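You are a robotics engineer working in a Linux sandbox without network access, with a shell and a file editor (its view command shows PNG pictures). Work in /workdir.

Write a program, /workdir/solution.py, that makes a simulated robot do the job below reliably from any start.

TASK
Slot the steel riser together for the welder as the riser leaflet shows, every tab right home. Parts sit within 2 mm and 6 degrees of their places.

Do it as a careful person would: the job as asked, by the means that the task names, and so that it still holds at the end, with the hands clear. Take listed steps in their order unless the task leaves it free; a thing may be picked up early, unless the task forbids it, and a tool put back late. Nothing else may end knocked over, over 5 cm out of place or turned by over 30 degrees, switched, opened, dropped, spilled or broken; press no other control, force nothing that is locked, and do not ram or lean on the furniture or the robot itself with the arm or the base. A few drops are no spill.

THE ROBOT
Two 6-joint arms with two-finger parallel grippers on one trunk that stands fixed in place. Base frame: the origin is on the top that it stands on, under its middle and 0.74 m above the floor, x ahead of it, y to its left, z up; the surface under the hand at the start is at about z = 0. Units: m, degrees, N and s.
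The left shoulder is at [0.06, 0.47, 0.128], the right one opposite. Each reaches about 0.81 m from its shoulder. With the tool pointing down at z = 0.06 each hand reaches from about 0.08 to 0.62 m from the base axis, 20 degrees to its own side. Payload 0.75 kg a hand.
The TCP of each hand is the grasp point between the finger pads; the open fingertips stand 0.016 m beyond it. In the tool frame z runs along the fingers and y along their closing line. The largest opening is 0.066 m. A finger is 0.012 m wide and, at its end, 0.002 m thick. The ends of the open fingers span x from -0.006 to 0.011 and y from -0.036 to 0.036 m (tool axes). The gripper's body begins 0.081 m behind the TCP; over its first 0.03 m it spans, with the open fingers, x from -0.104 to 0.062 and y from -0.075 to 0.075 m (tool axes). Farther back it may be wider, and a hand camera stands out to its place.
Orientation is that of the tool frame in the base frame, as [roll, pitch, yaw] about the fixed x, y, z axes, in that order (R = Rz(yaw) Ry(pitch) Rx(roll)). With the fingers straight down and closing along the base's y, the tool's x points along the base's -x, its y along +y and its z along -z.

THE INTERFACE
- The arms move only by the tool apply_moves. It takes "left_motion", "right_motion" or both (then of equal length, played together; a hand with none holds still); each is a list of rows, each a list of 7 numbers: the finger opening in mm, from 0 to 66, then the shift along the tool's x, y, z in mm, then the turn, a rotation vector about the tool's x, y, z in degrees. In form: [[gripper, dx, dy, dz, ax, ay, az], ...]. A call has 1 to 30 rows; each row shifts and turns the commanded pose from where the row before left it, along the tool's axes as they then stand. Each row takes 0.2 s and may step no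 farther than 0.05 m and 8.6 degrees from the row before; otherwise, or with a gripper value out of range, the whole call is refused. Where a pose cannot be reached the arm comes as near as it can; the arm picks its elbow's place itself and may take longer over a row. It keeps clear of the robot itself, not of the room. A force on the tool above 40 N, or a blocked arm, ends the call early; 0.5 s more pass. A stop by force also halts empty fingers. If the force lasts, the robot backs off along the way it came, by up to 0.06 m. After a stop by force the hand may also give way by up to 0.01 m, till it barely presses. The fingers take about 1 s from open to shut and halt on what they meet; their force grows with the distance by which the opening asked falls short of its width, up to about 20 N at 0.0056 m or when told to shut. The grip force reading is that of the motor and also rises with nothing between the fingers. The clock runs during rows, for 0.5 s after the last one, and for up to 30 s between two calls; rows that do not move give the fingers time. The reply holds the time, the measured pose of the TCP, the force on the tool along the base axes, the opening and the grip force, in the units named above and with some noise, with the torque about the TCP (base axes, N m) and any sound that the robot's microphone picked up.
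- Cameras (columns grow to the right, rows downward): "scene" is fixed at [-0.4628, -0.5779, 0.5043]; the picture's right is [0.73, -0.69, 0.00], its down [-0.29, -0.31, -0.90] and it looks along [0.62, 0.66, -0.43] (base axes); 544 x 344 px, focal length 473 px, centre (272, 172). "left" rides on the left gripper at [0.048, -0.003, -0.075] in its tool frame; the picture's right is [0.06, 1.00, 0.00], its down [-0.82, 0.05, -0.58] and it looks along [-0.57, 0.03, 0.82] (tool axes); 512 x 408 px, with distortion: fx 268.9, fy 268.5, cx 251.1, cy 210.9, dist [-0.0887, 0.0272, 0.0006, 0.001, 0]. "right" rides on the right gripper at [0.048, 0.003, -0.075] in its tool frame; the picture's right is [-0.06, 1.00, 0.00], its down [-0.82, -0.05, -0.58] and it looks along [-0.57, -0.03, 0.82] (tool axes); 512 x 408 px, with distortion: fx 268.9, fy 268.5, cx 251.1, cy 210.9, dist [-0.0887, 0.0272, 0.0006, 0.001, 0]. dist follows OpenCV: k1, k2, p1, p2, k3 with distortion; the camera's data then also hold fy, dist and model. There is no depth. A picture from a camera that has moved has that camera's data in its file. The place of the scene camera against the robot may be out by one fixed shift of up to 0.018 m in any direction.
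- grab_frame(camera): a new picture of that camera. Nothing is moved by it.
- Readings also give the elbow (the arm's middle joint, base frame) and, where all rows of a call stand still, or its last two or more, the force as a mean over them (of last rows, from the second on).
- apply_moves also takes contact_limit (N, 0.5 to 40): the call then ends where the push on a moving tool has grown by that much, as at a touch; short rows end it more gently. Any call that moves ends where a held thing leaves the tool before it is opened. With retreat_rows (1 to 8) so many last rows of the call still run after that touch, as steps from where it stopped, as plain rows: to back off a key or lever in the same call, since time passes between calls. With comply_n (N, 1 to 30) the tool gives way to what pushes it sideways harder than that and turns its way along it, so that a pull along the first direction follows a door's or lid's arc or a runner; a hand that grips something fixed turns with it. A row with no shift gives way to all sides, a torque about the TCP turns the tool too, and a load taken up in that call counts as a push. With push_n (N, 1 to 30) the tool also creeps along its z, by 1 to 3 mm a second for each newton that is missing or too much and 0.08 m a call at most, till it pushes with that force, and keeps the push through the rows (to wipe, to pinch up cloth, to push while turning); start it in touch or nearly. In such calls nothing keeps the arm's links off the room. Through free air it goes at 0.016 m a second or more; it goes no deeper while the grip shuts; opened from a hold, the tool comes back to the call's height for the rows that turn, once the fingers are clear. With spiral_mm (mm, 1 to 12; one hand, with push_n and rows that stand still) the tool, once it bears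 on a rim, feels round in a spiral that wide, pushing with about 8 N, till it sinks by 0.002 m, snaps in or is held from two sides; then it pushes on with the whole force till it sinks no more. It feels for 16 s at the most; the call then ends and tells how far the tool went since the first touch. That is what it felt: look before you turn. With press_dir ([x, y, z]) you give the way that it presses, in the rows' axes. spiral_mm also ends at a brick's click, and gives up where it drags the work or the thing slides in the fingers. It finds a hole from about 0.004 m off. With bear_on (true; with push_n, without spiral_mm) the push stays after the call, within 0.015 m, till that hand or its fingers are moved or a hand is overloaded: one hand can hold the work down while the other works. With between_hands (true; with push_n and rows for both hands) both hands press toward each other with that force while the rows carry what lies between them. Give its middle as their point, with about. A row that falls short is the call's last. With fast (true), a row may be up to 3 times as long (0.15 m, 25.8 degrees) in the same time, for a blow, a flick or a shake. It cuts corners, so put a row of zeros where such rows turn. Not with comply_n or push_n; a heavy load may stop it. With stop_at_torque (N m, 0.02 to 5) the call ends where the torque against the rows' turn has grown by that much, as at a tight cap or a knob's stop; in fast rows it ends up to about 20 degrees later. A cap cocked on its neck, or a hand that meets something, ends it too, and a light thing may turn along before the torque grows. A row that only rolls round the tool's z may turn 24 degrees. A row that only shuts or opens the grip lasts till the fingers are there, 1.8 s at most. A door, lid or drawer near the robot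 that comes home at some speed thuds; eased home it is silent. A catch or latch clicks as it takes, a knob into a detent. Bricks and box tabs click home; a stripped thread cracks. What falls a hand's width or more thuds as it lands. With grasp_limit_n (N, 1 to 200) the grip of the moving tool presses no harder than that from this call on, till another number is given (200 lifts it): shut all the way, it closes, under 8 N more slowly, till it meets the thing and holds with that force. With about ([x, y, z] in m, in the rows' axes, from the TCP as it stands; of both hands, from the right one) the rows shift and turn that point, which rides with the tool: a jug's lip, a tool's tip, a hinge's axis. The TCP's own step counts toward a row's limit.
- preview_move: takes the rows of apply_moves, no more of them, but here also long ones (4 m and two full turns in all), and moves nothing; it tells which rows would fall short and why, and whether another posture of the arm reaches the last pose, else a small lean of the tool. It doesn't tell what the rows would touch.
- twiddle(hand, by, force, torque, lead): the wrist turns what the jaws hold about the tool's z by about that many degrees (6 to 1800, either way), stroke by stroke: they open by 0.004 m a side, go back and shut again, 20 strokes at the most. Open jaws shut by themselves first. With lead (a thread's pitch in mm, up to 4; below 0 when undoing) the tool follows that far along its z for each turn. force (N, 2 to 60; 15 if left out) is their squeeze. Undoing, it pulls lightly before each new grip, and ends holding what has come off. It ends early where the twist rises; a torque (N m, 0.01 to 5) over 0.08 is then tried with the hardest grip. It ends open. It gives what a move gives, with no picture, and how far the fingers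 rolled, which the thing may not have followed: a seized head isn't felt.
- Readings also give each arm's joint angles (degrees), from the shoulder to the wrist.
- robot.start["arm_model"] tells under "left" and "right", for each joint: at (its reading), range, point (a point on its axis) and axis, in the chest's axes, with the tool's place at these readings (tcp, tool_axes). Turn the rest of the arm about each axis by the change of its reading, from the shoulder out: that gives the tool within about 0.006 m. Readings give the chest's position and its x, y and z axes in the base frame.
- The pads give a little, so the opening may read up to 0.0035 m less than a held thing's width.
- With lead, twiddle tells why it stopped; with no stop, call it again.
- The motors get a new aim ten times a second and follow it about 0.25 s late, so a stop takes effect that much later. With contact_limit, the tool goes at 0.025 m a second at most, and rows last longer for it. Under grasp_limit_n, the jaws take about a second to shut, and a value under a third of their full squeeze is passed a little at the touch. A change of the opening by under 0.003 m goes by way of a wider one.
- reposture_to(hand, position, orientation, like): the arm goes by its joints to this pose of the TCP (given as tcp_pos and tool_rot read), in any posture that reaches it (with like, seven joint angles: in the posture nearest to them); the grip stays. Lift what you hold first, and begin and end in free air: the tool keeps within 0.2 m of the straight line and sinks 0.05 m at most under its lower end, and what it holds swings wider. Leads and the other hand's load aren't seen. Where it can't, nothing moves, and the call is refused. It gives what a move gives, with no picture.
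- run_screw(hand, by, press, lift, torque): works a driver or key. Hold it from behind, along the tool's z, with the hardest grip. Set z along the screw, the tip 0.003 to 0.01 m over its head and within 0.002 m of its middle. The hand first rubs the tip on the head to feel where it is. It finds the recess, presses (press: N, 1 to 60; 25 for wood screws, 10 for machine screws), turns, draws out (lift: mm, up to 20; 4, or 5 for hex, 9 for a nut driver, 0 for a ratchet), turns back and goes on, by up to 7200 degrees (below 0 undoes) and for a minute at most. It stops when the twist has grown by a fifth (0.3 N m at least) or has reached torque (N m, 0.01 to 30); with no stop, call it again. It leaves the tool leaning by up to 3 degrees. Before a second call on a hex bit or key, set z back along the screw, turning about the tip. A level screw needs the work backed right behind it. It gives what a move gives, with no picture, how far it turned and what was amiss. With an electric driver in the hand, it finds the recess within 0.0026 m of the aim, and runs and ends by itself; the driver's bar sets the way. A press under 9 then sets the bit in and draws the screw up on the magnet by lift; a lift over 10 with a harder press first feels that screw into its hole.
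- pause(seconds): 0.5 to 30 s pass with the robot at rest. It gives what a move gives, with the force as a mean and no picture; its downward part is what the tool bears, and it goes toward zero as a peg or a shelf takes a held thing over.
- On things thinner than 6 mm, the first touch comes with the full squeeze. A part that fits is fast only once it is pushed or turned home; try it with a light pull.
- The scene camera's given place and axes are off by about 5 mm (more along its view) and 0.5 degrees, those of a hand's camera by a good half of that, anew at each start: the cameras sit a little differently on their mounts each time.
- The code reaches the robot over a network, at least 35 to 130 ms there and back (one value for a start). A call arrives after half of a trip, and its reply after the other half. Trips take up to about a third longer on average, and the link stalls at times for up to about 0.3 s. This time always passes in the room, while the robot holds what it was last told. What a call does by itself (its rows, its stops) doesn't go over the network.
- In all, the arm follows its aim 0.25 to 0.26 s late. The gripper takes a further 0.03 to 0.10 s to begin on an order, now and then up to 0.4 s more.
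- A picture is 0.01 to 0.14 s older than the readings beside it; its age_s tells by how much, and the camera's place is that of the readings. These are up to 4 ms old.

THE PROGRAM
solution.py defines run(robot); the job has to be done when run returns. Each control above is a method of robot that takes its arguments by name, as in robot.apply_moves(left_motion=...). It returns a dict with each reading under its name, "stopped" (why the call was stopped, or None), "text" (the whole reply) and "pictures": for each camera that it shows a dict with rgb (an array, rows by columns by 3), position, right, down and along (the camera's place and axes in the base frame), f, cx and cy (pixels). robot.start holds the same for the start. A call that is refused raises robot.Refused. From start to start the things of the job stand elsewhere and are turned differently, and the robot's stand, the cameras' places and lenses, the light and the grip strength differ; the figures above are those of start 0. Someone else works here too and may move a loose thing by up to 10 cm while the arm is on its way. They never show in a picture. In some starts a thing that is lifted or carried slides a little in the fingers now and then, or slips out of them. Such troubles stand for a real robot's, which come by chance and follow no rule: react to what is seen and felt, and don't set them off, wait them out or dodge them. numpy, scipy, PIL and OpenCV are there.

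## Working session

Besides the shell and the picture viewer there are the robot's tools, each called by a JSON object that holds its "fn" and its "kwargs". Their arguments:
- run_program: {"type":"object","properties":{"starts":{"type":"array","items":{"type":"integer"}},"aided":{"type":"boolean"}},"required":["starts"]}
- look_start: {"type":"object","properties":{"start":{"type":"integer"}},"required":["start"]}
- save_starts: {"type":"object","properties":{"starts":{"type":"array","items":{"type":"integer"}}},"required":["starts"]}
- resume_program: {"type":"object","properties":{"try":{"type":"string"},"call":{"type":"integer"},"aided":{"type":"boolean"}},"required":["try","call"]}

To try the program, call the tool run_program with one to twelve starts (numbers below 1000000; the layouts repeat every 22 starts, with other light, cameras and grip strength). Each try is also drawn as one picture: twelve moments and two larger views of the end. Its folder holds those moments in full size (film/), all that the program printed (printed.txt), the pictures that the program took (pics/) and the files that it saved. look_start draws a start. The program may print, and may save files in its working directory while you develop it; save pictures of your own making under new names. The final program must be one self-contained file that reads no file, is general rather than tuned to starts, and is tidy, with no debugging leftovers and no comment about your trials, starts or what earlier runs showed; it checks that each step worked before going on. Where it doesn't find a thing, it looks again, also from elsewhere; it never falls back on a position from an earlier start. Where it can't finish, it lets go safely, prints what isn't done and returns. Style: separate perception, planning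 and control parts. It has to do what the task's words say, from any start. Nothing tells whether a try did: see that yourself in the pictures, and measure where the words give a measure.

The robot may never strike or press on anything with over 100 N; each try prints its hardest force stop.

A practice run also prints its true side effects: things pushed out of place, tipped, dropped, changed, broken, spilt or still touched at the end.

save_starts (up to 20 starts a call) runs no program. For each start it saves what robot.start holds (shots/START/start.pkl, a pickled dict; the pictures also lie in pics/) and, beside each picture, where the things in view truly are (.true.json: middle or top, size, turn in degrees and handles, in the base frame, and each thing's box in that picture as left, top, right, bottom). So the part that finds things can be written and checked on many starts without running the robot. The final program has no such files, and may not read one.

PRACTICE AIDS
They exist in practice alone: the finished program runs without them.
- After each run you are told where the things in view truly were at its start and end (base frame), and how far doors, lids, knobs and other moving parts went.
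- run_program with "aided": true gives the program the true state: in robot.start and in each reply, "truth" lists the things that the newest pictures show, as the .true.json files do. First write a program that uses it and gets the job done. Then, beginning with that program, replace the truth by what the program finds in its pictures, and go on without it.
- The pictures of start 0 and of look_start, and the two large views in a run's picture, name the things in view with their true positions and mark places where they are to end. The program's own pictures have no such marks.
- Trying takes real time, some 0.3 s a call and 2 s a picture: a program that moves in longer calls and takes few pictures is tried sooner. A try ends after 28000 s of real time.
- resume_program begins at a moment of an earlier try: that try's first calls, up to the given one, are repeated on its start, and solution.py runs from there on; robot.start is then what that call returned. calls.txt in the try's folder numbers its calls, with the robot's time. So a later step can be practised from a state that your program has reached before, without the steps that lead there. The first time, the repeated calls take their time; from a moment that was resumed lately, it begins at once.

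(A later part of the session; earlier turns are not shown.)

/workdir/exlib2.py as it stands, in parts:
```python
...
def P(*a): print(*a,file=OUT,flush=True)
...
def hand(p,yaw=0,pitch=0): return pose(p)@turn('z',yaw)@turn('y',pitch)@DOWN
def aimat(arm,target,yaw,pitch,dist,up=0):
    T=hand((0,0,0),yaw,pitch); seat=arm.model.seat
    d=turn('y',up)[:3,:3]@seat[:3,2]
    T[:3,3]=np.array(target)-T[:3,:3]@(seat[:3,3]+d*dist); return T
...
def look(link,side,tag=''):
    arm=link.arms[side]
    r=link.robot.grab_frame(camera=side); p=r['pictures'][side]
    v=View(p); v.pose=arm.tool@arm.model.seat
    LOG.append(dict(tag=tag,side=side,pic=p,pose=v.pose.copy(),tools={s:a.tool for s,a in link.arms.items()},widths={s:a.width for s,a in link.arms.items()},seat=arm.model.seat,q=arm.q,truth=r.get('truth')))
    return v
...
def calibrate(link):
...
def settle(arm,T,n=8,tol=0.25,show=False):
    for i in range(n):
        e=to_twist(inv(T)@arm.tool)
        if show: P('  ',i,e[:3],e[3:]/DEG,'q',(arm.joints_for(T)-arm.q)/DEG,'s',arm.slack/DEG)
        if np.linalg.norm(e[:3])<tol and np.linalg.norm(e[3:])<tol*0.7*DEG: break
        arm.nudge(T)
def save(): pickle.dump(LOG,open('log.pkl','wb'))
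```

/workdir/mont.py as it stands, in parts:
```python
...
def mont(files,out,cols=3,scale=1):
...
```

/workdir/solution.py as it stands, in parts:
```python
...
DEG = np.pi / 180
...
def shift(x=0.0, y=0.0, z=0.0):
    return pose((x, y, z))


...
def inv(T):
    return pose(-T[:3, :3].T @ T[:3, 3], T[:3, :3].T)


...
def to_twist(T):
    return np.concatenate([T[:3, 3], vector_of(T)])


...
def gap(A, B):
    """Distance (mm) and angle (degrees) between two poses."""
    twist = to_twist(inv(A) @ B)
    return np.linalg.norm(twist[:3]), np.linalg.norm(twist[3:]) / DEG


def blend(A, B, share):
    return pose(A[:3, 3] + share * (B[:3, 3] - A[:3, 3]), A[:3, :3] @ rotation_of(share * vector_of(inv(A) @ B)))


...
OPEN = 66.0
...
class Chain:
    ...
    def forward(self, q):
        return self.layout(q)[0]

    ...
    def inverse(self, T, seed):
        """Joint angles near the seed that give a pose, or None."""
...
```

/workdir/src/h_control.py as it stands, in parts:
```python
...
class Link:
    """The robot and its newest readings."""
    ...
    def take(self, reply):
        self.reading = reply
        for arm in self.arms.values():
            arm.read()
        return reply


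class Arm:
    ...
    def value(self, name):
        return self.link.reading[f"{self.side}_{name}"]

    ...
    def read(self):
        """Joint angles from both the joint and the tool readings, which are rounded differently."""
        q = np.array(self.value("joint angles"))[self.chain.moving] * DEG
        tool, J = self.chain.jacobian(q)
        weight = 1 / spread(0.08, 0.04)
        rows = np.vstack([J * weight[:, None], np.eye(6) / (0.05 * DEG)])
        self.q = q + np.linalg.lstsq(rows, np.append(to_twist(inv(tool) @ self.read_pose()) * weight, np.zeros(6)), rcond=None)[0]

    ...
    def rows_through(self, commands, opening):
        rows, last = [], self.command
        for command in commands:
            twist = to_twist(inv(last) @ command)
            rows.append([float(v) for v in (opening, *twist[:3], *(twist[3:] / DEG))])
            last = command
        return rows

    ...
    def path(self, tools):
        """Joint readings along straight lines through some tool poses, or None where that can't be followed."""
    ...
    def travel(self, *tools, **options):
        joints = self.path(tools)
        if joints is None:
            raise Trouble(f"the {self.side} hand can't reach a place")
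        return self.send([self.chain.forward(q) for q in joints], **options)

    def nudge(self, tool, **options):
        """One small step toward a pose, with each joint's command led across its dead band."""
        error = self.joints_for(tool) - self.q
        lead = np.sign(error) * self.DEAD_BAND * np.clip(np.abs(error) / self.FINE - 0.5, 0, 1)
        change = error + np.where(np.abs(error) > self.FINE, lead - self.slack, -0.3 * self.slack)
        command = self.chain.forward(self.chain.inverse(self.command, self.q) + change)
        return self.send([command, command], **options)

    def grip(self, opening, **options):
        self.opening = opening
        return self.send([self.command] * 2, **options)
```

```bash
cd /workdir; cat src/d_fitting.py src/e_kinematics.py
```

```text
# ======================================================================================
# Perception: laying the edges of known shapes on the edges in pictures.
# ======================================================================================


class Body:
    """Something with a pose, and with a shape if it can be seen."""

    def __init__(self, name, shape=None, at=None):
        self.name, self.shape = name, shape
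        self.pose = np.eye(4) if at is None else at

    def blocks(self, points, eye):
        back = inv(self.pose)
        return self.shape.blocks(apply(back, points), apply(back, eye))


class View:
    """A picture with its lens and the best known pose of its camera (x right, y down, z ahead)."""

    def __init__(self, picture):
        self.rgb = np.asarray(picture["rgb"], np.float32)
        self.smooth = cv2.GaussianBlur(self.rgb, (0, 0), 0.6)
        self.focal = np.array([picture["f"], picture.get("fy", picture["f"])], float)
        self.centre = np.array([picture["cx"], picture["cy"]], float)
        self.dist = np.array(picture.get("dist", np.zeros(5)), float)
        self.size = np.array(self.rgb.shape[1::-1])
        axes = np.stack([picture[name] for name in ("right", "down", "along")], 1)
        self.pose = pose(np.array(picture["position"]) * 1000, Rotation.from_matrix(axes).as_matrix())
        self.clear = np.ones(self.rgb.shape[:2], bool)
        self.maps = {}

    @property
    def eye(self):
        return self.pose[:3, 3]

    def pixels(self, local):
        x, y = np.clip(local[..., :2] / np.maximum(local[..., 2:], 1.0), -2, 2).T
        k1, k2, p1, p2, k3 = self.dist
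        r2 = x * x + y * y
        gain = 1 + r2 * (k1 + r2 * (k2 + r2 * k3))
        bent = [x * gain + 2 * p1 * x * y + p2 * (r2 + 2 * x * x), y * gain + p1 * (r2 + 2 * y * y) + 2 * p2 * x * y]
        return np.array(bent).T * self.focal + self.centre

    def project(self, points):
        return self.pixels(apply(inv(self.pose), points))

    def rays(self, pixels):
        matrix = np.array([[self.focal[0], 0, self.centre[0]], [0, self.focal[1], self.centre[1]], [0, 0, 1]])
        flat = cv2.undistortPoints(np.array(pixels, float).reshape(-1, 1, 2), matrix, self.dist).reshape(-1, 2)
        return unit(np.pad(flat, ((0, 0), (0, 1)), constant_values=1)) @ self.pose[:3, :3].T

    def on_level(self, pixels, z):
        rays = self.rays(pixels)
        return self.eye + rays * (z - self.eye[2]) / np.minimum(rays[:, 2:], -1e-3)

    def shows(self, points, border=4):
        """Which points lie in the picture and not behind the hand's own fingers?"""
        local = apply(inv(self.pose), points)
        px = self.pixels(local)
        inside = (local[:, 2] > 20) & np.all((px > border) & (px < self.size - 1 - border), axis=1)
        index = np.where(inside[:, None], np.round(px), 0).astype(int)
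        return inside & self.clear[index[:, 1], index[:, 0]]

    def colours(self, pixels):
        flat = np.asarray(pixels, np.float32).reshape(-1, pixels.shape[-2], 2)
        values = cv2.remap(self.smooth, flat, None, cv2.INTER_LINEAR, borderMode=cv2.BORDER_REPLICATE)
        return values.reshape(*pixels.shape[:-1], 3)

    def edge_maps(self, slack):
        """For eight directions, how near each pixel is to an edge that runs across that direction."""
        if slack not in self.maps:
            gx, gy = (cv2.Sobel(self.smooth, -1, i, 1 - i) / 8 for i in (1, 0))
            xx, yy, xy = (gx * gx).mean(2), (gy * gy).mean(2), (gx * gy).mean(2)
            strength = edge_strength(np.sqrt(xx + yy), self.smooth.mean(2)) * self.clear
            bearing = np.arctan2(2 * xy, xx - yy) / 2
            disc = cv2.getStructuringElement(cv2.MORPH_ELLIPSE, (2 * int(slack / 2) + 1,) * 2)
            layers = [(strength * np.maximum(np.cos(2 * (bearing - k * np.pi / 8)), 0) ** 3).astype(np.float32) for k in range(8)]
            self.maps[slack] = np.stack([cv2.GaussianBlur(cv2.dilate(layer, disc), (0, 0), 0.4 * slack) for layer in layers])
        return self.maps[slack]


def edge_strength(slope, brightness):
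    """From 0 for grain to 1 for a plain edge."""
    ratio = (slope / (1.3 + 0.022 * brightness)) ** 2
    return ratio / (1 + ratio)


class Sighting:
    """The edges of one body that one view should show, and the picture edges near them."""

    STEP = 0.5

    def __init__(self, view, body, others):
        self.view, self.body = view, body
        points, along, contour = body.shape.edges(apply(inv(body.pose), view.eye))
        world = apply(body.pose, points)
        keep = np.flatnonzero(view.shows(world))
        for other in [body] + [other for other in others if other is not body]:
            if len(keep):
                keep = keep[~other.blocks(world[keep], view.eye)]
        self.points, self.contour = points[keep], contour[keep]
        self.px = view.project(world[keep])
        run = view.project(apply(body.pose, self.points + along[keep])) - self.px
        self.run = unit(run)
        self.normal = self.run[:, ::-1] * (1, -1)
        self.weight = np.clip(np.linalg.norm(run, axis=1) / 1.2, 0, 1) * np.where(self.contour, 1.0, 0.7)
        apart = self.px[None] - self.px[:, None]
        across = np.abs(np.einsum("ijk,ik->ij", apart, self.normal))
        beside = (np.abs(np.einsum("ijk,ik->ij", apart, self.run)) < 3.5) & (np.abs(self.run @ self.run.T) > 0.97)
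        self.blurred = np.where(beside & (across > 0.6) & (across < 3.5), across, 0).max(1, initial=0)

    def __len__(self):
        return len(self.points)

    def measure(self, reach):
        """Find the strongest picture edges within reach (pixels) across each model edge."""
        offsets = np.arange(-reach - 1.5, reach + 1.6, self.STEP)
        lines = self.px[:, None, None] + offsets[:, None] * self.normal[:, None, None] + np.array([-1.2, 0, 1.2])[:, None, None] * self.run[:, None, None]
        profile = self.view.colours(lines).mean(1)
        slope = np.sqrt(((profile[:, 2:] - profile[:, :-2]) ** 2).mean(2)) / (2 * self.STEP)
        before, middle, after = slope[:, :-2], slope[:, 1:-1], slope[:, 2:]
        strength = edge_strength(middle, profile[:, 2:-2].mean(2)) * ((middle > before) & (middle >= after))
        place = offsets[2:-2] + self.STEP * np.clip((before - after) / np.minimum(2 * (before - 2 * middle + after), -1e-6), -0.5, 0.5)
        best = np.argsort(-strength, axis=1)[:, :4]
        self.found, self.strength = np.take_along_axis(place, best, 1), np.take_along_axis(strength, best, 1)

    def residuals(self, scale):
        """Distances to the likeliest picture edges, how well each is borne out, and the points in camera axes."""
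        local = apply(inv(self.view.pose) @ self.body.pose, self.points)
        errors = ((self.view.pixels(local) - self.px) * self.normal).sum(1)[:, None] - self.found
        likelihood = self.strength * np.exp(-0.5 * errors**2 / (scale**2 + (self.blurred[:, None] / 2) ** 2))
        support = likelihood.max(1)
        share = likelihood / np.maximum(likelihood.sum(1, keepdims=True), 1e-9)
        return (errors * share).sum(1), support, local

    def slopes(self, local):
        """How the residuals change with a twist of the camera and of the body."""
        scaled = self.normal * self.view.focal / local[:, 2:]
        gradient = np.hstack([scaled, -(scaled * local[:, :2]).sum(1, keepdims=True) / local[:, 2:]])
        turned = gradient @ (inv(self.view.pose) @ self.body.pose)[:3, :3]
        return -np.hstack([gradient, np.cross(local, gradient)]), np.hstack([turned, np.cross(self.points, turned)])

    def agreement(self):
        """The share of the model's edges that the picture bears out."""
        if self.weight.sum() < 3:
            return 0.0
        self.measure(2)
        return float(np.average(self.residuals(0.9)[1], weights=self.weight))


class Fit:
    """Least squares over the poses of cameras and bodies, from picture edges and from what was known before."""

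    EDGE_NOISE = 0.9

    def __init__(self, free, scenery=()):
        self.free, self.scenery = list(free), list(scenery)
        self.pairs, self.ties = [], []

    def look(self, view, bodies):
        self.pairs += [(view, body) for body in bodies]
        return self

    def tie(self, body, sigma, expected=None, to=None):
        """Hold a pose near what is expected (its present value by default), in the world or relative to another."""
        if expected is None:
            expected = body.pose.copy() if to is None else inv(to.pose) @ body.pose
        self.ties.append((body, to, expected, np.diag(1 / sigma) if sigma.ndim == 1 else np.linalg.cholesky(np.linalg.inv(sigma)).T))
        return self

    def add(self, residual, *terms):
        J = np.zeros((len(residual), 6 * len(self.free)))
        for owner, slope in terms:
            if owner in self.free:
                J[:, 6 * self.free.index(owner):][:, :6] += slope
        self.information += J.T @ J
        self.gradient += J.T @ residual

    def solve(self, reaches=(5, 3, 2)):
        for reach in reaches:
            self.sightings = [s for s in (Sighting(view, body, self.scenery) for view, body in self.pairs) if len(s)]
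            for sighting in self.sightings:
                sighting.measure(reach)
            for scale in np.geomspace(0.6 * reach, max(0.25 * reach, 0.7), 7):
                self.step(scale)
        self.covariance = np.linalg.inv(self.information)
        return self

    def step(self, scale):
        self.information, self.gradient = np.eye(6 * len(self.free)) * 1e-6, np.zeros(6 * len(self.free))
        for sighting in self.sightings:
            error, support, local = sighting.residuals(scale)
            noise = np.hypot(max(self.EDGE_NOISE, scale), sighting.blurred)
            weight = np.sqrt(support * sighting.weight) / noise
            of_camera, of_body = sighting.slopes(local)
            self.add(error * weight, (sighting.view, of_camera * weight[:, None]), (sighting.body, of_body * weight[:, None]))
        for body, to, expected, root in self.ties:
            relative = body.pose if to is None else inv(to.pose) @ body.pose
            off = inv(expected) @ relative
            slope = root @ np.block([[off[:3, :3], np.zeros((3, 3))], [np.zeros((3, 3)), np.eye(3)]])
            self.add(root @ to_twist(off), (body, slope), (to, -slope @ adjoint(inv(relative))))
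        for owner, twist in zip(self.free, -np.linalg.solve(self.information, self.gradient).reshape(-1, 6)):
            owner.pose = owner.pose @ from_twist(twist)

    def doubt(self, owner):
        k = 6 * self.free.index(owner)
        return self.covariance[k:k + 6, k:k + 6]

    def agreement(self, view=None, body=None):
        """The share of model edges borne out, and how many there are, for one view, one body or all."""
        chosen = [s for s in self.sightings if view in (None, s.view) and body in (None, s.body)]
        count = sum(s.weight.sum() for s in chosen)
        borne_out = sum((s.residuals(0.9)[1] * s.weight).sum() for s in chosen)
        return borne_out / max(count, 1.0), count


def scores(view, points, runs, weights, poses, slack):
    """How well edges (points and directions) placed at each of many poses match a view, from 0 to 1."""
    maps = view.edge_maps(slack)
    result = []
    for batch in np.array_split(inv(view.pose) @ np.asarray(poses), 1 + len(poses) * len(points) // 200000):
        local = points @ batch[:, :3, :3].transpose(0, 2, 1) + batch[:, None, :3, 3]
        way = runs @ batch[:, :3, :3].transpose(0, 2, 1)
        run = way[..., :2] * local[..., 2:] - local[..., :2] * way[..., 2:]
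        layer = np.round(np.arctan2(run[..., 1], run[..., 0]) / np.pi * 8 + 4).astype(int) % 8
        px = np.round(view.pixels(local)).astype(int)
        inside = np.all((px >= 0) & (px < view.size), axis=-1)
        px[~inside] = 0
        seen = inside & view.clear[px[..., 1], px[..., 0]]
        result.append(np.where(seen, maps[layer, px[..., 1], px[..., 0]], 0.25) @ weights)
    return np.concatenate(result) / weights.sum()


def grid(*axes):
    """Poses for all combinations of (x, y, z, roll, pitch, yaw); each axis is 0 or (reach, step), in mm or degrees."""
    values = [np.arange(-round(a[0] / a[1]), round(a[0] / a[1]) + 1) * a[1] if a else [0.0] for a in axes]
    twists = np.stack(np.meshgrid(*values, indexing="ij"), -1).reshape(-1, 6)
    poses = np.tile(np.eye(4), (len(twists), 1, 1))
    poses[:, :3, 3] = twists[:, :3]
    poses[:, :3, :3] = Rotation.from_rotvec(twists[:, 3:] * DEG).as_matrix()
    return poses


def world_edges(view, bodies, scenery=(), most=300):
    """An even choice of the edges of some bodies that an eye can see, in the world: points, directions, weights."""
    rows = []
    for body in bodies:
        points, along, contour = body.shape.edges(apply(inv(body.pose), view.eye))
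        rows.append((apply(body.pose, points), along @ body.pose[:3, :3].T, np.where(contour, 1.0, 0.7)))
    points, along, weights = (np.concatenate(column) for column in zip(*rows))
    keep = np.arange(len(points))
    for other in dict.fromkeys([*bodies, *scenery]):
        keep = keep[~other.blocks(points[keep], view.eye)]
    keep = keep[np.linspace(0, len(keep) - 1, min(most, len(keep))).astype(int)]
    return points[keep], along[keep], weights[keep]


def best_apart(poses, values, points, count, apart):
    """The best poses that place the points at least so many mm apart from one another."""
    chosen, sample = [], points[:: 1 + len(points) // 8]
    for k in np.argsort(-values)[:400]:
        if all(np.linalg.norm(apply(poses[k], sample) - apply(other, sample), axis=1).mean() > apart for other in chosen):
            chosen.append(poses[k])
            if len(chosen) == count:
                break
    return chosen


# ======================================================================================
# Perception of the arms themselves: where a hand truly is when its motors give a reading.
# ======================================================================================


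class Chain:
    """The joints of one arm as its motors see them."""

    def __init__(self, model, chest):
        self.moving = [k for k, (low, high) in enumerate(model["range"]) if high > low]
        self.at = np.array(model["at"])[self.moving] * DEG
        self.limits = np.array(model["range"])[self.moving] * DEG
        self.points = np.array(model["point"])[self.moving] * 1000 + chest
        self.axes = unit(np.array(model["axis"])[self.moving])
        axes = Rotation.from_matrix(np.array(model["tool_axes"]).T).as_matrix()
        self.tool = pose(np.array(model["tcp"]) * 1000 + chest, axes)

    def layout(self, q):
        """The tool's pose, and a point on and the direction of each joint's axis."""
        T, points, axes = np.eye(4), [], []
        for point, axis, angle in zip(self.points, self.axes, q - self.at):
            R = rotation_of(axis * angle)
            T = T @ pose(point - R @ point, R)
            points.append(apply(T, point))
            axes.append(T[:3, :3] @ axis)
        return T @ self.tool, np.array(points), np.array(axes)

    def forward(self, q):
        return self.layout(q)[0]

    def jacobian(self, q):
        tool, points, axes = self.layout(q)
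        return tool, np.vstack([(np.cross(axes, tool[:3, 3] - points) @ tool[:3, :3]).T, (axes @ tool[:3, :3]).T])

    def inverse(self, T, seed):
        """Joint angles near the seed that give a pose, or None."""
        q = np.array(seed, float)
        for _ in range(40):
            tool, J = self.jacobian(q)
            step = np.linalg.lstsq(J, to_twist(inv(tool) @ T), rcond=None)[0]
            if np.abs(step).max() < 1e-5:
                return q + step
            q += step * min(1.0, 0.35 / np.abs(step).max())
        return None

    def gravity(self, q, load):
        """Rough torques (N m) of the links' weight and a load (kg) about the joints."""
        tool, points, axes = self.layout(q)
        centres = np.array([(points[1] + points[2]) / 2, (points[2] + points[4]) / 2, apply(tool, (5, 0, -110)), tool[:3, 3]])
        masses = np.array([0.8, 0.7, 0.9, load]) * (np.array([1, 2, 5, 5]) >= np.arange(6)[:, None])
        return 9.81e-3 * np.einsum("jm,jmk,jk->j", masses, np.cross(centres - points[:, None], -UP), axes)


class ArmModel:
    """A chain with its errors: joint zeros, sag under weight, the foot's place and the camera's seat."""

    SIGMA = np.concatenate([np.full(6, 3 * DEG), np.array([0.01, 0.1, 0.15, 0.5, 0.3, 0.01]) * DEG, [2.0, 2.0, 1.0], spread(2.5, 0.3)])

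    def __init__(self, chain, mount):
        self.chain, self.mount = chain, mount
        self.errors = np.zeros(len(self.SIGMA))

    @property
    def seat(self):
        """The camera's pose in the tool frame."""
        return self.mount @ from_twist(self.errors[15:])

    def bend(self, q, load):
        return self.errors[:6] + self.errors[6:12] * self.chain.gravity(q, load)

    def tool(self, q, load=0.0):
        return pose(self.errors[12:15]) @ self.chain.forward(q + self.bend(q, load))

    def camera(self, q, load=0.0):
        """The camera's pose and how its twist changes with the errors."""
        tool, J = self.chain.jacobian(q + self.bend(q, load))
        camera = pose(self.errors[12:15]) @ tool @ self.seat
        J = adjoint(inv(self.seat)) @ J
        return camera, np.hstack([J, J * self.chain.gravity(q, load), np.vstack([camera[:3, :3].T, np.zeros((3, 3))]), np.eye(6)])

    def reading_for(self, tool, seed, load=0.0):
        """The joint readings at which the tool truly has a pose, or None."""
        q = self.chain.inverse(pose(-self.errors[12:15]) @ tool, seed)
        return None if q is None else q - self.bend(q - self.errors[:6], load)


class Calibration:
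    """Fits both arms' errors and the sole plate's place to camera poses measured against that plate."""

    def __init__(self, models, sole):
        self.models, self.sole = list(models), sole
        self.records = []

    def add(self, model, q, load, camera, doubt):
        root = np.linalg.cholesky(np.linalg.inv(doubt + np.diag(spread(0.25, 0.06) ** 2))).T
        self.records.append((model, q, load, inv(self.sole.pose) @ camera, root))

    def solve(self, move_sole=True):
        size = len(ArmModel.SIGMA)
        for _ in range(6):
            prior = 1 / np.concatenate([ArmModel.SIGMA] * len(self.models) + [[1e3, 1e3, 10] if move_sole else [1e-6] * 3])
            rows, residuals = [np.diag(prior)], [prior * np.concatenate([m.errors for m in self.models] + [np.zeros(3)])]
            for model, q, load, seen, root in self.records:
                camera, slope = model.camera(q, load)
                J = np.zeros((6, len(prior)))
                J[:, size * self.models.index(model):][:, :size] = slope
                J[:, -3:] = -adjoint(inv(seen))[:, [0, 1, 5]]
                residual = root @ to_twist(inv(self.sole.pose @ seen) @ camera)
                trust = (1 + residual @ residual / 40) ** -0.5
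                rows.append(trust * root @ J)
                residuals.append(trust * residual)
            step = -np.linalg.lstsq(np.vstack(rows) / prior, np.concatenate(residuals), rcond=None)[0] / prior
            for k, model in enumerate(self.models):
                model.errors += step[size * k:][:size]
            self.sole.pose = self.sole.pose @ shift(*step[-3:-1]) @ turn("z", step[-1] / DEG)
```

```bash
cd /workdir; cat src/h_control.py exlib2.py tools.py showlog.py mont.py; ls runs | tail -20
```

```text
# ======================================================================================
# Control: the two arms.
# ======================================================================================


class Trouble(Exception):
    """A step did not work."""


class Link:
    """The robot and its newest readings."""

    def __init__(self, robot):
        self.robot, self.reading = robot, robot.start
        self.arms = {side: Arm(self, side) for side in ("left", "right")}

    def take(self, reply):
        self.reading = reply
        for arm in self.arms.values():
            arm.read()
        return reply


class Arm:
    """One arm. Poses given to it and by it are true ones; its model turns them into motor terms."""

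    DEAD_BAND = np.array([0.24, 0.5, 0.52, 0.4, 0.38, 0.25]) * DEG
    FINE = np.array([0.02, 0.03, 0.03, 0.06, 0.06, 0.1]) * DEG

    def __init__(self, link, side):
        self.link, self.side = link, side
        start = link.reading
        self.chain = Chain(start["arm_model"][side], np.array(start["chest position"]) * 1000)
        self.model = ArmModel(self.chain, inv(self.read_pose()) @ View(start["pictures"][side]).pose)
        self.q = self.chain.at.copy()
        self.command = self.chain.forward(self.q)
        self.slack = np.zeros(6)
        self.opening = OPEN
        self.load = 0.0
        self.drift = np.eye(4)

    def value(self, name):
        return self.link.reading[f"{self.side}_{name}"]

    def read_pose(self):
        return pose(np.array(self.value("tcp_pos")) * 1000, Rotation.from_euler("xyz", self.value("tool_rot"), degrees=True).as_matrix())

    def read(self):
        """Joint angles from both the joint and the tool readings, which are rounded differently."""
        q = np.array(self.value("joint angles"))[self.chain.moving] * DEG
        tool, J = self.chain.jacobian(q)
        weight = 1 / spread(0.08, 0.04)
        rows = np.vstack([J * weight[:, None], np.eye(6) / (0.05 * DEG)])
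        self.q = q + np.linalg.lstsq(rows, np.append(to_twist(inv(tool) @ self.read_pose()) * weight, np.zeros(6)), rcond=None)[0]

    @property
    def width(self):
        return self.value("width") * 1000

    @property
    def tool(self):
        return self.drift @ self.model.tool(self.q, self.load)

    def joints_for(self, tool, seed=None):
        return self.model.reading_for(inv(self.drift) @ tool, self.q if seed is None else seed, self.load)

    def rows_through(self, commands, opening):
        rows, last = [], self.command
        for command in commands:
            twist = to_twist(inv(last) @ command)
            rows.append([float(v) for v in (opening, *twist[:3], *(twist[3:] / DEG))])
            last = command
        return rows

    def send(self, commands, **options):
        """Play commanded poses (in motor terms); False if the robot stopped or fell short."""
        for first in range(0, len(commands), 30):
            part = commands[first:first + 30]
            before, aim = self.q, self.chain.inverse(self.command, self.q)
            reply = self.link.take(self.link.robot.apply_moves(**{f"{self.side}_motion": self.rows_through(part, self.opening)}, **options))
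            if reply["stopped"] or "out of reach" in reply["text"]:
                self.command, self.slack = self.chain.forward(self.q), np.zeros(6)
                return False
            self.command = part[-1]
            end = self.chain.inverse(self.command, self.q)
            if aim is not None and end is not None:
                moved, asked = self.q - before, end - aim
                self.slack = np.clip(self.slack + asked - moved, -self.DEAD_BAND, self.DEAD_BAND)
                sliding = (np.abs(moved) > 0.1 * DEG) & (moved * asked > 0)
                self.slack[sliding] = (np.sign(moved) * self.DEAD_BAND)[sliding]
        return True

    def path(self, tools):
        """Joint readings along straight lines through some tool poses, or None where that can't be followed."""
        joints, q, last = [], self.q, self.tool
        for tool in tools:
            distance, angle = gap(last, tool)
            count = int(np.ceil(max(distance / 30, angle / 7, 1)))
            for share in np.arange(1, count + 1) / count:
                q = self.joints_for(blend(last, tool, share), q)
                if q is None or np.any(q < self.chain.limits[:, 0] + DEG) or np.any(q > self.chain.limits[:, 1] - DEG):
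                    return None
                joints.append(q)
            last = tool
        return joints

    def travel(self, *tools, **options):
        joints = self.path(tools)
        if joints is None:
            raise Trouble(f"the {self.side} hand can't reach a place")
        return self.send([self.chain.forward(q) for q in joints], **options)

    def nudge(self, tool, **options):
        """One small step toward a pose, with each joint's command led across its dead band."""
        error = self.joints_for(tool) - self.q
        lead = np.sign(error) * self.DEAD_BAND * np.clip(np.abs(error) / self.FINE - 0.5, 0, 1)
        change = error + np.where(np.abs(error) > self.FINE, lead - self.slack, -0.3 * self.slack)
        command = self.chain.forward(self.chain.inverse(self.command, self.q) + change)
        return self.send([command, command], **options)

    def grip(self, opening, **options):
        self.opening = opening
        return self.send([self.command] * 2, **options)


import pickle,time
np.set_printoptions(precision=2,suppress=True,linewidth=170)
LOG=[];OUT=open('ex.txt','w')
def P(*a): print(*a,file=OUT,flush=True)
DOWN=turn('y',180)
def hand(p,yaw=0,pitch=0): return pose(p)@turn('z',yaw)@turn('y',pitch)@DOWN
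def aimat(arm,target,yaw,pitch,dist,up=0):
    T=hand((0,0,0),yaw,pitch); seat=arm.model.seat
    d=turn('y',up)[:3,:3]@seat[:3,2]
    T[:3,3]=np.array(target)-T[:3,:3]@(seat[:3,3]+d*dist); return T
def darkmask(view):
    m=np.zeros(view.clear.shape,np.uint8)
    for poly in ([(0,185),(170,143),(175,175),(90,408),(0,408)],[(512,185),(322,143),(318,175),(400,408),(512,408)]): cv2.fillPoly(m,[np.array(poly)],1)
    view.clear=m==0
def look(link,side,tag=''):
    arm=link.arms[side]
    r=link.robot.grab_frame(camera=side); p=r['pictures'][side]
    v=View(p); v.pose=arm.tool@arm.model.seat
    LOG.append(dict(tag=tag,side=side,pic=p,pose=v.pose.copy(),tools={s:a.tool for s,a in link.arms.items()},widths={s:a.width for s,a in link.arms.items()},seat=arm.model.seat,q=arm.q,truth=r.get('truth')))
    return v
def T_of(name,link,k=0):
    x=[t for t in link.robot.start['truth'] if t['name']==name][k]
    return pose(np.array(x['centre'])*1000)@turn('z',x['yaw'])
def calibrate(link):
    sole=Body('sole',SOLE,T_of('slotted sole plate',link)@shift(0,0,6))
    cal=Calibration([a.model for a in link.arms.values()],sole); S=sole.pose[:3,3].copy()
    L,R=link.arms['left'],link.arms['right']
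    for arm,sg in((L,1),(R,-1)):
        L.travel(hand((250,330,230))); R.travel(hand((250,-300,230)))
        for yaw,pitch,dist,up in [(-90,0,200,5),(-90,15,160,5),(-90,-25,170,10),(-30,0,170,15),(-150,0,170,15)]:
            arm.travel(aimat(arm,S,sg*yaw,pitch,dist,up)); arm.send([arm.command])
            v=look(link,arm.side,'cal'); darkmask(v); T0=v.pose.copy()
            pts,al,w=world_edges(v,[sole],most=200)
            G=v.pose@grid(0,0,(10,10),(8,1),(8,1),(6,3))@inv(v.pose)
            v.pose=inv(G[scores(v,pts,al,w,G,5).argmax()])@v.pose
            f=Fit([v],[sole]).look(v,[sole]).tie(v,spread(20,10),T0).solve((8,5,3,2,2))
            P('cal',arm.side,np.round(f.agreement(),2),np.round(gap(T0,v.pose),2))
            cal.add(arm.model,arm.q,0,v.pose,f.doubt(v)); cal.solve()
        P(arm.model.errors[:12]/DEG,arm.model.errors[12:18],sole.pose[:3,3],heading(sole.pose))
    L.travel(hand((250,330,230))); R.travel(hand((250,-300,230)))
    return sole
def settle(arm,T,n=8,tol=0.25,show=False):
    for i in range(n):
        e=to_twist(inv(T)@arm.tool)
        if show: P('  ',i,e[:3],e[3:]/DEG,'q',(arm.joints_for(T)-arm.q)/DEG,'s',arm.slack/DEG)
        if np.linalg.norm(e[:3])<tol and np.linalg.norm(e[3:])<tol*0.7*DEG: break
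        arm.nudge(T)
def save(): pickle.dump(LOG,open('log.pkl','wb'))
import pickle,sys,glob,os
import numpy as np, cv2
from mont import mont
np.set_printoptions(precision=2,suppress=True,linewidth=170)
def loadsrc(g,upto='zzz'):
    for f in sorted(glob.glob('/workdir/src/*.py')):
        if os.path.basename(f)[0]<=upto: exec(compile(open(f).read(),f,'exec'),g)
def overlay(view,sights,scale=3,crop=None,gain=1.4,rot=False):
    im=cv2.resize(np.clip(view.rgb[...,::-1]*gain,0,255).astype(np.uint8),None,fx=scale,fy=scale,interpolation=cv2.INTER_CUBIC)
    allp=[]
    for s in sights:
        if s.view is not view or not len(s): continue
        if not hasattr(s,'found'): s.measure(2)
        e,sup,local=s.residuals(0.9)
        px=(view.pixels(local)+0.5)*scale-0.5; allp.append(px)
        for p,u in zip(px,sup):
            cv2.circle(im,(int(round(p[0]*4)),int(round(p[1]*4))),4 if scale>=2 else 2,(0,255,0) if u>0.4 else (0,0,255),-1,shift=2)
    if crop=='auto' and allp:
        a=np.concatenate(allp); lo=np.maximum(a.min(0)-30,0).astype(int); hi=(a.max(0)+30).astype(int)
        im=im[lo[1]:hi[1],lo[0]:hi[0]]
    elif crop is not None and crop!='auto': im=im[crop[1]*scale:crop[3]*scale,crop[0]*scale:crop[2]*scale]
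    return cv2.rotate(im,cv2.ROTATE_180) if rot else im
def rectify(view,T,xr,yr,res=0.1):
    xs=np.arange(xr[0],xr[1],res); ys=np.arange(yr[1],yr[0],-res)
    X,Y=np.meshgrid(xs,ys); P=np.stack([X,Y,0*X],-1).reshape(-1,3)
    px=view.project(P@T[:3,:3].T+T[:3,3]).reshape(*X.shape,2).astype(np.float32)
    return cv2.remap(view.rgb,px,None,cv2.INTER_CUBIC)
def gridimg(im,xr,yr,res,gain=1.4,every=10):
    im=np.clip(im[...,::-1]*gain,0,255).astype(np.uint8).copy()
    for x in range(int(np.ceil(xr[0]/every))*every,int(xr[1])+1,every):
        u=int(round((x-xr[0])/res)); cv2.putText(im,str(x),(u-8,12),0,0.4,(255,255,0))
        for y in range(int(np.ceil(yr[0]/every))*every,int(yr[1])+1,every):
            v=int(round((yr[1]-y)/res)); cv2.drawMarker(im,(u,v),(255,255,0),0,7)
    for y in range(int(np.ceil(yr[0]/every))*every,int(yr[1])+1,every):
        cv2.putText(im,str(y),(2,int(round((yr[1]-y)/res))+4),0,0.4,(255,255,0))
    return im
def darkmask(view):
    g=cv2.GaussianBlur(view.rgb.max(2),(0,0),1)
    m=np.zeros(g.shape,np.uint8)
    for poly in ([(0,185),(170,143),(175,175),(90,408),(0,408)],[(512,185),(322,143),(318,175),(400,408),(512,408)]): cv2.fillPoly(m,[np.array(poly)],1)
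    view.clear=m==0
from tools import *
L=pickle.load(open(sys.argv[1]+'/log.pkl','rb'))
tag=sys.argv[2]
rot=len(sys.argv)>6
ims=[l['pic']['rgb'][...,::-1].copy() for l in L if l['tag'].startswith(tag)]
ims=[(255*(i/255.)**0.7).astype(np.uint8) for i in ims]
if rot: ims=[cv2.rotate(i,cv2.ROTATE_180) for i in ims]
mont(ims,sys.argv[3],int(sys.argv[4]) if len(sys.argv)>4 else 3,float(sys.argv[5]) if len(sys.argv)>5 else 1)
print([(l['tag'],round(l['widths'][l['side']],1)) for l in L if l['tag'].startswith(tag)])
import sys, cv2, numpy as np
def mont(files,out,cols=3,scale=1):
    ims=[cv2.imread(f) if isinstance(f,str) else f for f in files]
    ims=[cv2.resize(i,None,fx=scale,fy=scale,interpolation=cv2.INTER_CUBIC) for i in ims]
    h=max(i.shape[0] for i in ims); w=max(i.shape[1] for i in ims)
    rows=(len(ims)+cols-1)//cols
    M=np.zeros((rows*h,cols*w,3),np.uint8)
    for k,i in enumerate(ims):
        M[k//cols*h:k//cols*h+i.shape[0],k%cols*w:k%cols*w+i.shape[1]]=i
    cv2.imwrite(out,M)
if __name__=='__main__':
    mont(sys.argv[4:],sys.argv[1],int(sys.argv[2]),float(sys.argv[3]))
002_start1
004_start0
005_start0
006_start0
006_start2
007_start0
008_start0
009_start0
010_start0
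```

View /workdir/start0/pics/000_scene.png

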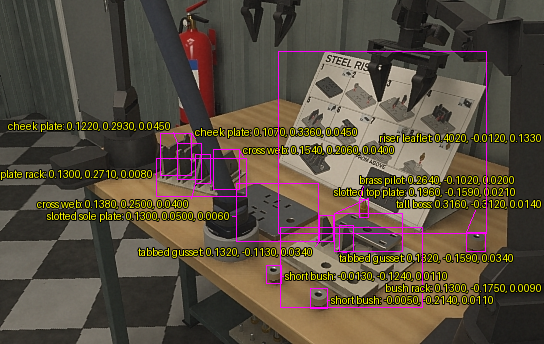

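```bash
cd /workdir; ls v start0/pics runs/005_start0 runs/007_start0; cat ex3.py ex4.py; python -c "
import pickle
d=pickle.load(open('shots/0/start.pkl','rb'))
print(d.keys())
print(d['arm_model']['left'])
import json
print(open('shots/0/pics/000_scene.true.json').read()[:3000])
"
```

```text
runs/005_start0:
calls.txt
ex.txt
film
film.png
log.pkl
pics
printed.txt
solution.py

runs/007_start0:
calls.txt
ex.txt
film
film.png
log.pkl
pics
printed.txt
solution.py

start0/pics:
000_left.json
000_left.png
000_right.json
000_right.png
000_scene.json
000_scene.png

v:
a.png
b.png
def run(robot):
  try:
    link=Link(robot); t0=time.time()
    sole=calibrate(link); P('time',time.time()-t0)
    L,R=link.arms['left'],link.arms['right']
    P(robot.preview_move(right_motion=[[66,240,300,150,0,0,0]]))
    P(robot.preview_move(right_motion=[[66,20,30,15,0,0,0]]))
    T=hand((130,50,90),-90); L.travel(T); settle(L,T,12,0.1,True)
    for d in [(0,0,-2),(0,0,-4),(1,0,-4),(1,1,-4),(0,0,-4),(0,0,10)]:
        P(d); settle(L,pose(d)@T,6,0.15,True)
    for z in range(8,-14,-2):
        L.nudge(shift(0,0,z)@T); P(z,to_twist(inv(shift(0,0,z)@T)@L.tool)[:3])
    L.travel(hand((150,120,160),-90,0))
    L.travel(hand((220,250,100),0,0))
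    for g in (66,50,34,18,6,0):
        L.grip(g); L.grip(g); look(link,'left','fing')
    L.travel(hand((200,150,150),0,0))
    for yaw,g in((0,66),(-45,30),(-90,30),(-135,30),(-180,30),(-90,0),(0,6)):
        L.travel(hand((150,20,70),yaw,0)); L.grip(g); L.grip(g)
        if yaw==0 and g==66: R.travel(aimat(R,(150,20,100),90,-40,190,10))
        look(link,'right','other')
  finally: save()
def run(robot):
  try:
    link=Link(robot); L,R=link.arms['left'],link.arms['right']
    L.travel(hand((130,50,110),-90)); D=[]; T0=L.command
    rng=np.random.default_rng(1)
    tw=[np.array(x)*[1,1,1,DEG,DEG,DEG] for x in ([0,0,0,0,0,0],[0,0,0,0,0,1],[0,0,0,0,0,2],[0,0,0,0.7,0,2],[0,0,0,1.4,0,2],[0,0,0,1.4,1,2])]
    for mode in range(3):
      for rep in range(4):
        for t in tw:
            T=T0@from_twist(t)
            seq=[[T],[T@shift(0,0,-2),T@shift(0,0,2),T@shift(0,0,-2),T],[T@turn('z',1.5),T]][mode]
            L.send(seq)
            D.append((1,L.chain.inverse(L.command,L.q)/DEG,L.q/DEG,link.reading['time'],L.value('ft_force'),L.value('moment')))
    pickle.dump(D,open('hist.pkl','wb'))
  finally: save()
dict_keys(['stopped', 'text', 'time', 'left_tcp_pos', 'left_tool_rot', 'left_ft_force', 'left_moment', 'left_width', 'left_gripper_force', 'left_joint angles', 'left_elbow', 'right_tcp_pos', 'right_tool_rot', 'right_ft_force', 'right_moment', 'right_width', 'right_gripper_force', 'right_joint angles', 'right_elbow', 'chest position', 'chest axes', 'pictures', 'arm_model'])
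{'at': [49.27, 1.04, 0.0, 71.33, 0.04, 108.37, 49.02], 'range': [[-175.0, 175.0], [-104.0, 70.0], [0.0, 0.0], [2.0, 178.0], [-175.0, 175.0], [-105.0, 126.0], [-175.0, 175.0]], 'point': [[0.06, 0.47, -0.048], [0.06, 0.47, 0.0], [0.06, 0.47, 0.0], [0.1024, 0.4207, 0.2989], [0.2268, 0.2763, 0.3595], [0.2889, 0.2041, 0.3897], [0.288, 0.205, 0.285]], 'axis': [[0.0, 0.0, -1.0], [0.7578, 0.6524, 0.0], [0.0, 0.0, 0.0], [0.7578, 0.6524, 0.0], [-0.6218, 0.7223, -0.3028], [0.758, 0.6523, -0.0007], [0.009, -0.0094, 0.9999]], 'slides': [False, False, False, False, False, False, False], 'tcp': [0.2872, 0.2059, 0.19], 'tool_axes': [[-1.0, 0.0038, 0.0083], [0.0039, 0.9999, 0.0094], [-0.0082, 0.0094, -0.9999]]}
{"time_s": 0.0, "things": [{"name": "cheek plate", "centre": [0.107, 0.336, 0.045], "size": [0.108, 0.006, 0.08], "yaw": 20.0, "tilt": 0, "foot_top_z": [0.005, 0.085], "box": [160, 133, 191, 175]}, {"name": "cross web", "centre": [0.138, 0.25, 0.04], "size": [0.104, 0.006, 0.071], "yaw": 20.0, "tilt": 0, "foot_top_z": [0.005, 0.076], "box": [195, 154, 210, 183]}, {"name": "tabbed gusset", "centre": [0.132, -0.113, 0.034], "size": [0.03, 0.006, 0.057], "yaw": 0.0, "tilt": 0, "foot_top_z": [0.005, 0.062], "box": [319, 215, 333, 241]}, {"name": "short bush", "centre": [-0.005, -0.214, 0.011], "size": [0.026, 0.026, 0.022], "yaw": 165.0, "tilt": 0, "foot_top_z": [0.0, 0.022], "box": [310, 288, 327, 308]}, {"name": "cheek plate", "centre": [0.122, 0.293, 0.045], "size": [0.108, 0.006, 0.08], "yaw": 20.0, "tilt": 0, "foot_top_z": [0.005, 0.085], "box": [177, 143, 201, 179]}, {"name": "cross web", "centre": [0.154, 0.206, 0.04], "size": [0.104, 0.006, 0.071], "yaw": 20.0, "tilt": 0, "foot_top_z": [0.005, 0.076], "box": [213, 149, 239, 189]}, {"name": "tabbed gusset", "centre": [0.132, -0.159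, 0.034], "size": [0.03, 0.006, 0.057], "yaw": 0.0, "tilt": 0, "foot_top_z": [0.005, 0.062], "box": [339, 225, 353, 251]}, {"name": "short bush", "centre": [-0.013, -0.124, 0.011], "size": [0.026, 0.026, 0.022], "yaw": 166.0, "tilt": 0, "foot_top_z": [0.0, 0.022], "box": [266, 265, 281, 283]}, {"name": "slotted top plate", "centre": [0.196, -0.159, 0.021], "size": [0.12, 0.056, 0.008], "yaw": -90.0, "tilt": 0, "foot_top_z": [0.017, 0.025], "box": [334, 213, 402, 251]}, {"name": "tall boss", "centre": [0.316, -0.312, 0.014], "size": [0.03, 0.03, 0.028], "yaw": 169.0, "tilt": 0, "foot_top_z": [0.0, 0.028], "box": [466, 232, 485, 251]}, {"name": "brass pilot", "centre": [0.264, -0.102, 0.02], "size": [0.018, 0.018, 0.039], "yaw": 85.0, "tilt": 0, "foot_top_z": [0.0, 0.039], "box": [359, 199, 368, 217]}, {"name": "riser leaflet", "centre": [0.402, -0.012, 0.133], "size": [0.42, 0.193, 0.265], "yaw": -94.0, "tilt": 0, "foot_top_z": [0.0, 0.265], "box": [278, 51, 486, 233]}, {"name": "bush rack", "centre": [0.13, -0.175, 0.009], "size": [0.17, 0.19, 0.017], "yaw": -90.0, "tilt": 0, "foot_top_z": [0.0, 0.017], "box": [280, 227, 422, 307]}, {"name": "slotted sole plate", "centre": [0.13, 0.05, 0.006], "size": [0.19, 0.128, 0.012], "yaw": -90.0, "tilt": 0, "foot_top_z": [0.0, 0.012], "box": [236, 183, 318, 241]}, {"name": "plate rack", "centre": [0.13, 0.271, 0.008], "size": [0.17, 0.13, 0.016], "yaw": -70.0, "tilt": 0, "foot_top_z": [0.0, 0.017], "box": [156, 158, 246, 196]}, {"name": "red guide post", "centre": [0.436, -0.438, 0.043], "size": [0.021, 0.021, 0.072], "yaw": -90.0, "tilt": 0, "foot_top_z": [0.007, 0.079]}]}
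```

```bash
cd /workdir; python - <<'E'
import re
s=open('src/h_control.py').read()
old=s[s.index("    def rows_through"):s.index("    def path(")]
new='''    def rows_through(self, commands):
        rows, last = [], self.command
        for command in commands:
            distance, angle = gap(last, command)
            count = int(max(distance / 45, angle / 8)) + 1
            for part in [blend(last, command, (k + 1) / count) for k in range(count)]:
                twist = to_twist(inv(last) @ part)
                rows.append([float(v) for v in (self.opening, *twist[:3], *(twist[3:] / DEG))])
                last = part
        return rows

    def send(self, commands, **options):
        """Play commanded poses (in motor terms); False if the robot stopped or fell short."""
        rows, before, aim = self.rows_through(commands), self.q, self.chain.inverse(self.command, self.q)
        for first in range(0, len(rows), 30):
            reply = self.link.take(self.link.robot.apply_moves(**{f"{self.side}_motion": rows[first:first + 30]}, **options))
            if reply["stopped"] or "out of reach" in reply["text"]:
                self.command, self.slack = self.chain.forward(self.q), np.zeros(6)
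                return False
        self.command = commands[-1]
        end = self.chain.inverse(self.command, self.q)
        if aim is not None and end is not None:
            moved, asked = self.q - before, end - aim
            self.slack = np.clip(self.slack + asked - moved, -self.DEAD_BAND, self.DEAD_BAND)
            sliding = (np.abs(moved) > 0.1 * DEG) & (moved * asked > 0)
            self.slack[sliding] = (np.sign(moved) * self.DEAD_BAND)[sliding]
        return True

'''
s=s.replace(old,new)
s=s.replace("np.array([0.24, 0.5, 0.52, 0.4, 0.38, 0.25]) * DEG","np.array([0.1, 0.4, 0.22, 0.05, 0.08, 0.04]) * DEG")
s=s.replace("change = error + np.where(np.abs(error) > self.FINE, lead - self.slack, -0.3 * self.slack)","change = 0.85 * error + np.where(np.abs(error) > self.FINE, lead - self.slack, 0)")
s=s.replace("return self.send([command, command], **options)","return self.send([command], **options)")
open('src/h_control.py','w').write(s)
E
cat > ex5.py <<'E'
def fine(arm,T,n=4,tol=0.6):
    arm.travel(T); settle(arm,T,n,tol)
def down(arm,T,z0,step=8):
    for z in list(np.arange(z0,0,-step))+[0]: arm.nudge(shift(0,0,z)@T)
    settle(arm,T,3,0.6)
def run(robot):
  try:
    link=Link(robot); t0=time.time()
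    sole=calibrate(link); P('time',time.time()-t0)
    L,R=link.arms['left'],link.arms['right']
    tr=robot.start['truth']
    def thing(name,key):
        return sorted([t for t in tr if t['name']==name],key=key)[0]
    jobs=[('cheek',L,R,thing('cheek plate',lambda t:t['centre'][1]),-90,74,20,45),('web',L,R,thing('cross web',lambda t:t['centre'][1]),-90,73,20,40),
          ('gusset',R,L,thing('tabbed gusset',lambda t:-t['centre'][1]),0,54,20,25),('top',R,L,thing('slotted top plate',lambda t:0),90,33,66,10),
          ('bush',R,L,thing('short bush',lambda t:t['centre'][1]),60,27,50,12),('boss',R,L,thing('tall boss',lambda t:0),60,32,54,15),('pilot',R,L,thing('brass pilot',lambda t:0),60,32,40,15)]
    for name,A,B,t,yaw,z,op,drop in jobs:
        c=np.array(t['centre'])*1000
        if name in('cheek','web'): yaw=t['yaw']
        G=hand((c[0],c[1],z),yaw)@shift(-3,0,0)
        if name=='gusset': G=shift(-6,0,0)@G
        A.opening=OPEN
        fine(A,shift(0,0,90)@G); look(link,A.side,name+'_above')
        fine(A,shift(0,0,35)@G); look(link,A.side,name+'_near')
        A.grip(op); down(A,G,30); look(link,A.side,name+'_at')
        A.grip(0); A.grip(0); P(name,'width',A.width,A.value('gripper_force'),to_twist(inv(G)@A.tool)[:3],link.reading['text'][-200:])
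        A.travel(shift(0,0,25)@G,shift(0,0,110)@G); look(link,A.side,name+'_own')
        sg=1 if A is L else -1
        S=np.array([170,30+10*sg,180.])
        A.travel(hand(S,0))
        for pitch,dist in((-50,130),(-25,120)):
            if name in('bush','boss','pilot'): dist-=15
            B.travel(aimat(B,S-(0,0,drop),sg*90,pitch,dist,12)); B.send([B.command]); look(link,B.side,name+'_show')
        if name in('bush','boss','pilot','top'):
            B.travel(aimat(B,S-(0,0,drop),sg*90,-40,190,12))
            A.travel(hand(S,-sg*90,-50)); B.travel(aimat(B,S,sg*90,-55,130,12)); B.send([B.command]); look(link,B.side,name+'_show')
        B.travel(hand((250,-sg*310,230)))
        fine(A,shift(0,0,110)@G); fine(A,shift(0,0,25)@G); down(A,shift(0,0,1)@G,20,5)
        A.grip(op); A.grip(op); A.travel(shift(0,0,110)@G)
        A.opening=OPEN; A.travel(hand((250,sg*310,230)))
        P('time',time.time()-t0,link.reading['time']); save()
  finally: save()
E
cat src/*.py exlib2.py ex5.py > solution.py
```

```text
(no output)
```

{"fn": "run_program", "kwargs": {"starts": [0], "aided": true}}

```text
start 0: the program ran to its end; ended at 467 s after 430 calls; force stops 0; side effects: none; picture: runs/011_start0/film.png
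truly, at the start (base frame, m): cheek plate middle [0.107, 0.336, 0.045], turned 20.0 degrees; cross web middle [0.138, 0.25, 0.04], turned 20.0 degrees; tabbed gusset middle [0.132, -0.113, 0.034], turned 0.0 degrees; short bush middle [-0.005, -0.214, 0.011], turned 165.0 degrees; cheek plate middle [0.122, 0.293, 0.045], turned 20.0 degrees; cross web middle [0.154, 0.206, 0.04], turned 20.0 degrees; tabbed gusset middle [0.132, -0.159, 0.034], turned 0.0 degrees; short bush middle [-0.013, -0.124, 0.011], turned 166.0 degrees; slotted top plate middle [0.196, -0.159, 0.021], turned -90.0 degrees; tall boss middle [0.316, -0.312, 0.014], turned 169.0 degrees; brass pilot middle [0.264, -0.102, 0.02], turned 85.0 degrees; riser leaflet middle [0.402, -0.012, 0.133], turned -94.0 degrees; bush rack middle [0.13, -0.175, 0.009], turned -90.0 degrees; slotted sole plate middle [0.13, 0.05, 0.006], turned -90.0 degrees; plate rack middle [0.13, 0.271, 0.008], turned -70.0 degrees; red guide post middle [0.436, -0.438, 0.043], turned -90.0 degrees
truly, at the end (base frame, m): cheek plate middle [0.107, 0.336, 0.045], turned 20.0 degrees; cross web middle [0.138, 0.249, 0.04], turned 20.0 degrees; tabbed gusset middle [0.132, -0.114, 0.034], turned 0.0 degrees; short bush middle [-0.006, -0.213, 0.011], turned 164.0 degrees; cheek plate middle [0.125, 0.29, 0.045], turned 20.0 degrees; cross web middle [0.152, 0.208, 0.04], turned 20.0 degrees; tabbed gusset middle [0.132, -0.16, 0.034], turned 0.0 degrees; short bush middle [-0.013, -0.124, 0.011], turned 166.0 degrees; slotted top plate middle [0.193, -0.16, 0.021], turned -91.0 degrees; tall boss middle [0.316, -0.312, 0.014], turned 168.0 degrees; brass pilot middle [0.265, -0.102, 0.02], turned 86.0 degrees;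 black rest button middle [0.274, -0.438, 0.023], turned -90.0 degrees; blue heel post middle [0.328, -0.438, 0.027], turned -90.0 degrees; plate rack middle [0.13, 0.271, 0.008], turned -70.0 degrees; brass locating pin middle [0.274, -0.492, 0.03], turned -90.0 degrees; black rest button middle [0.328, -0.492, 0.023], turned -90.0 degrees
```

```bash
cd /workdir; grep -v '^cal' runs/011_start0/ex.txt | cut -c1-200 | head -40; python - <<'E'
from tools import *
L=pickle.load(open('runs/011_start0/log.pkl','rb'))
ims=[cv2.rotate((255*(l['pic']['rgb'][...,::-1]/255.)**0.7).astype(np.uint8),cv2.ROTATE_180) for l in L if l['tag'].endswith('show')]
mont(ims[:6],'v/a.png',3,1); mont(ims[6:],'v/b.png',3,0.9)
E
```

```text
[-0.01 -0.19  0.18  2.03  2.41  2.49 -0.    0.01 -0.03 -0.09  0.23  0.  ] [ 0.01 -0.01  0.11 -0.41  0.45  0.6 ] [117.04  47.08  12.  ] -90.74192070118458
[-0.74 -0.81  0.33  4.09 -1.06  1.31 -0.    0.03 -0.02  0.55  0.11 -0.  ] [-0.03 -1.41 -0.05  4.06 -0.38 -2.32] [128.76  51.44  12.  ] -89.10274493818429
time 63.583197593688965
cheek width 6.1000000000000005 20.4 [ 0.69  1.4  -0.22] ght_elbow: [0.03, -0.4969, 0.4312]
left joints allow a turn about the tool's z of: [260.0, -80.0]
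chest position: [0.0, -0.0001, 0.1279]
chest axes: [[1.0, 0.0, 0.0], [0.0, 1.0, 0.0], [0.0, 0.0, 1.0]]
time 145.70113706588745 107.5
web width 5.7 19.8 [-0.32  0.74  0.47] w: [0.023, -0.5011, 0.4301]
left joints allow a turn about the tool's z of: [260.0, -80.0]
chest position: [0.0, -0.0001, 0.1279]
chest axes: [[1.0, 0.0, 0.0], [0.0, 1.0, 0.0001], [0.0, -0.0001, 1.0]]
time 215.89280486106873 158.2
gusset width 5.3 19.8 [0.29 0.23 0.27] t_elbow: [0.0797, -0.358, 0.4118]
right joints allow a turn about the tool's z of: [90.0, -250.0]
chest position: [0.0, -0.0001, 0.1279]
chest axes: [[1.0, 0.0, 0.0], [0.0, 1.0, 0.0], [0.0, 0.0, 1.0]]
time 284.3139007091522 213.0
top width 55.9 20.1 [ 0.34 -0.49  0.61] t_elbow: [0.1019, -0.37, 0.4139]
right joints allow a turn about the tool's z of: [200.0, -150.0]
chest position: [0.0, -0.0001, 0.1279]
chest axes: [[1.0, 0.0, 0.0], [0.0, 1.0, 0.0], [0.0, 0.0, 1.0]]
time 373.45252323150635 277.0
bush width 24.7 20.1 [ 0.07 -0.15  0.2 ] ight_elbow: [0.047, -0.42, 0.43]
right joints allow a turn about the tool's z of: [130.0, -210.0]
chest position: [0.0, -0.0001, 0.1279]
chest axes: [[1.0, 0.0, 0.0], [0.0, 1.0, 0.0], [0.0, 0.0, 1.0]]
time 464.98920917510986 340.9
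boss width 28.9 19.7 [-0.64 -0.28 -0.38] elbow: [0.1251, -0.4269, 0.4239]
right joints allow a turn about the tool's z of: [200.0, -140.0]
chest position: [0.0, -0.0001, 0.1279]
chest axes: [[1.0, 0.0, 0.0], [0.0, 1.0, 0.0], [0.0, 0.0, 1.0]]
time 550.2852351665497 404.1
pilot width 16.299999999999997 19.8 [-0.56 -0.22 -0.76] ht_elbow: [0.14, -0.3201, 0.382]
right joints allow a turn about the tool's z of: [170.0, -170.0]
chest position: [0.0, -0.0001, 0.1279]
chest axes: [[1.0, 0.0, 0.0], [0.0, 1.0, 0.0], [0.0, 0.0, 1.0]]
time 637.1603033542633 467.4
```

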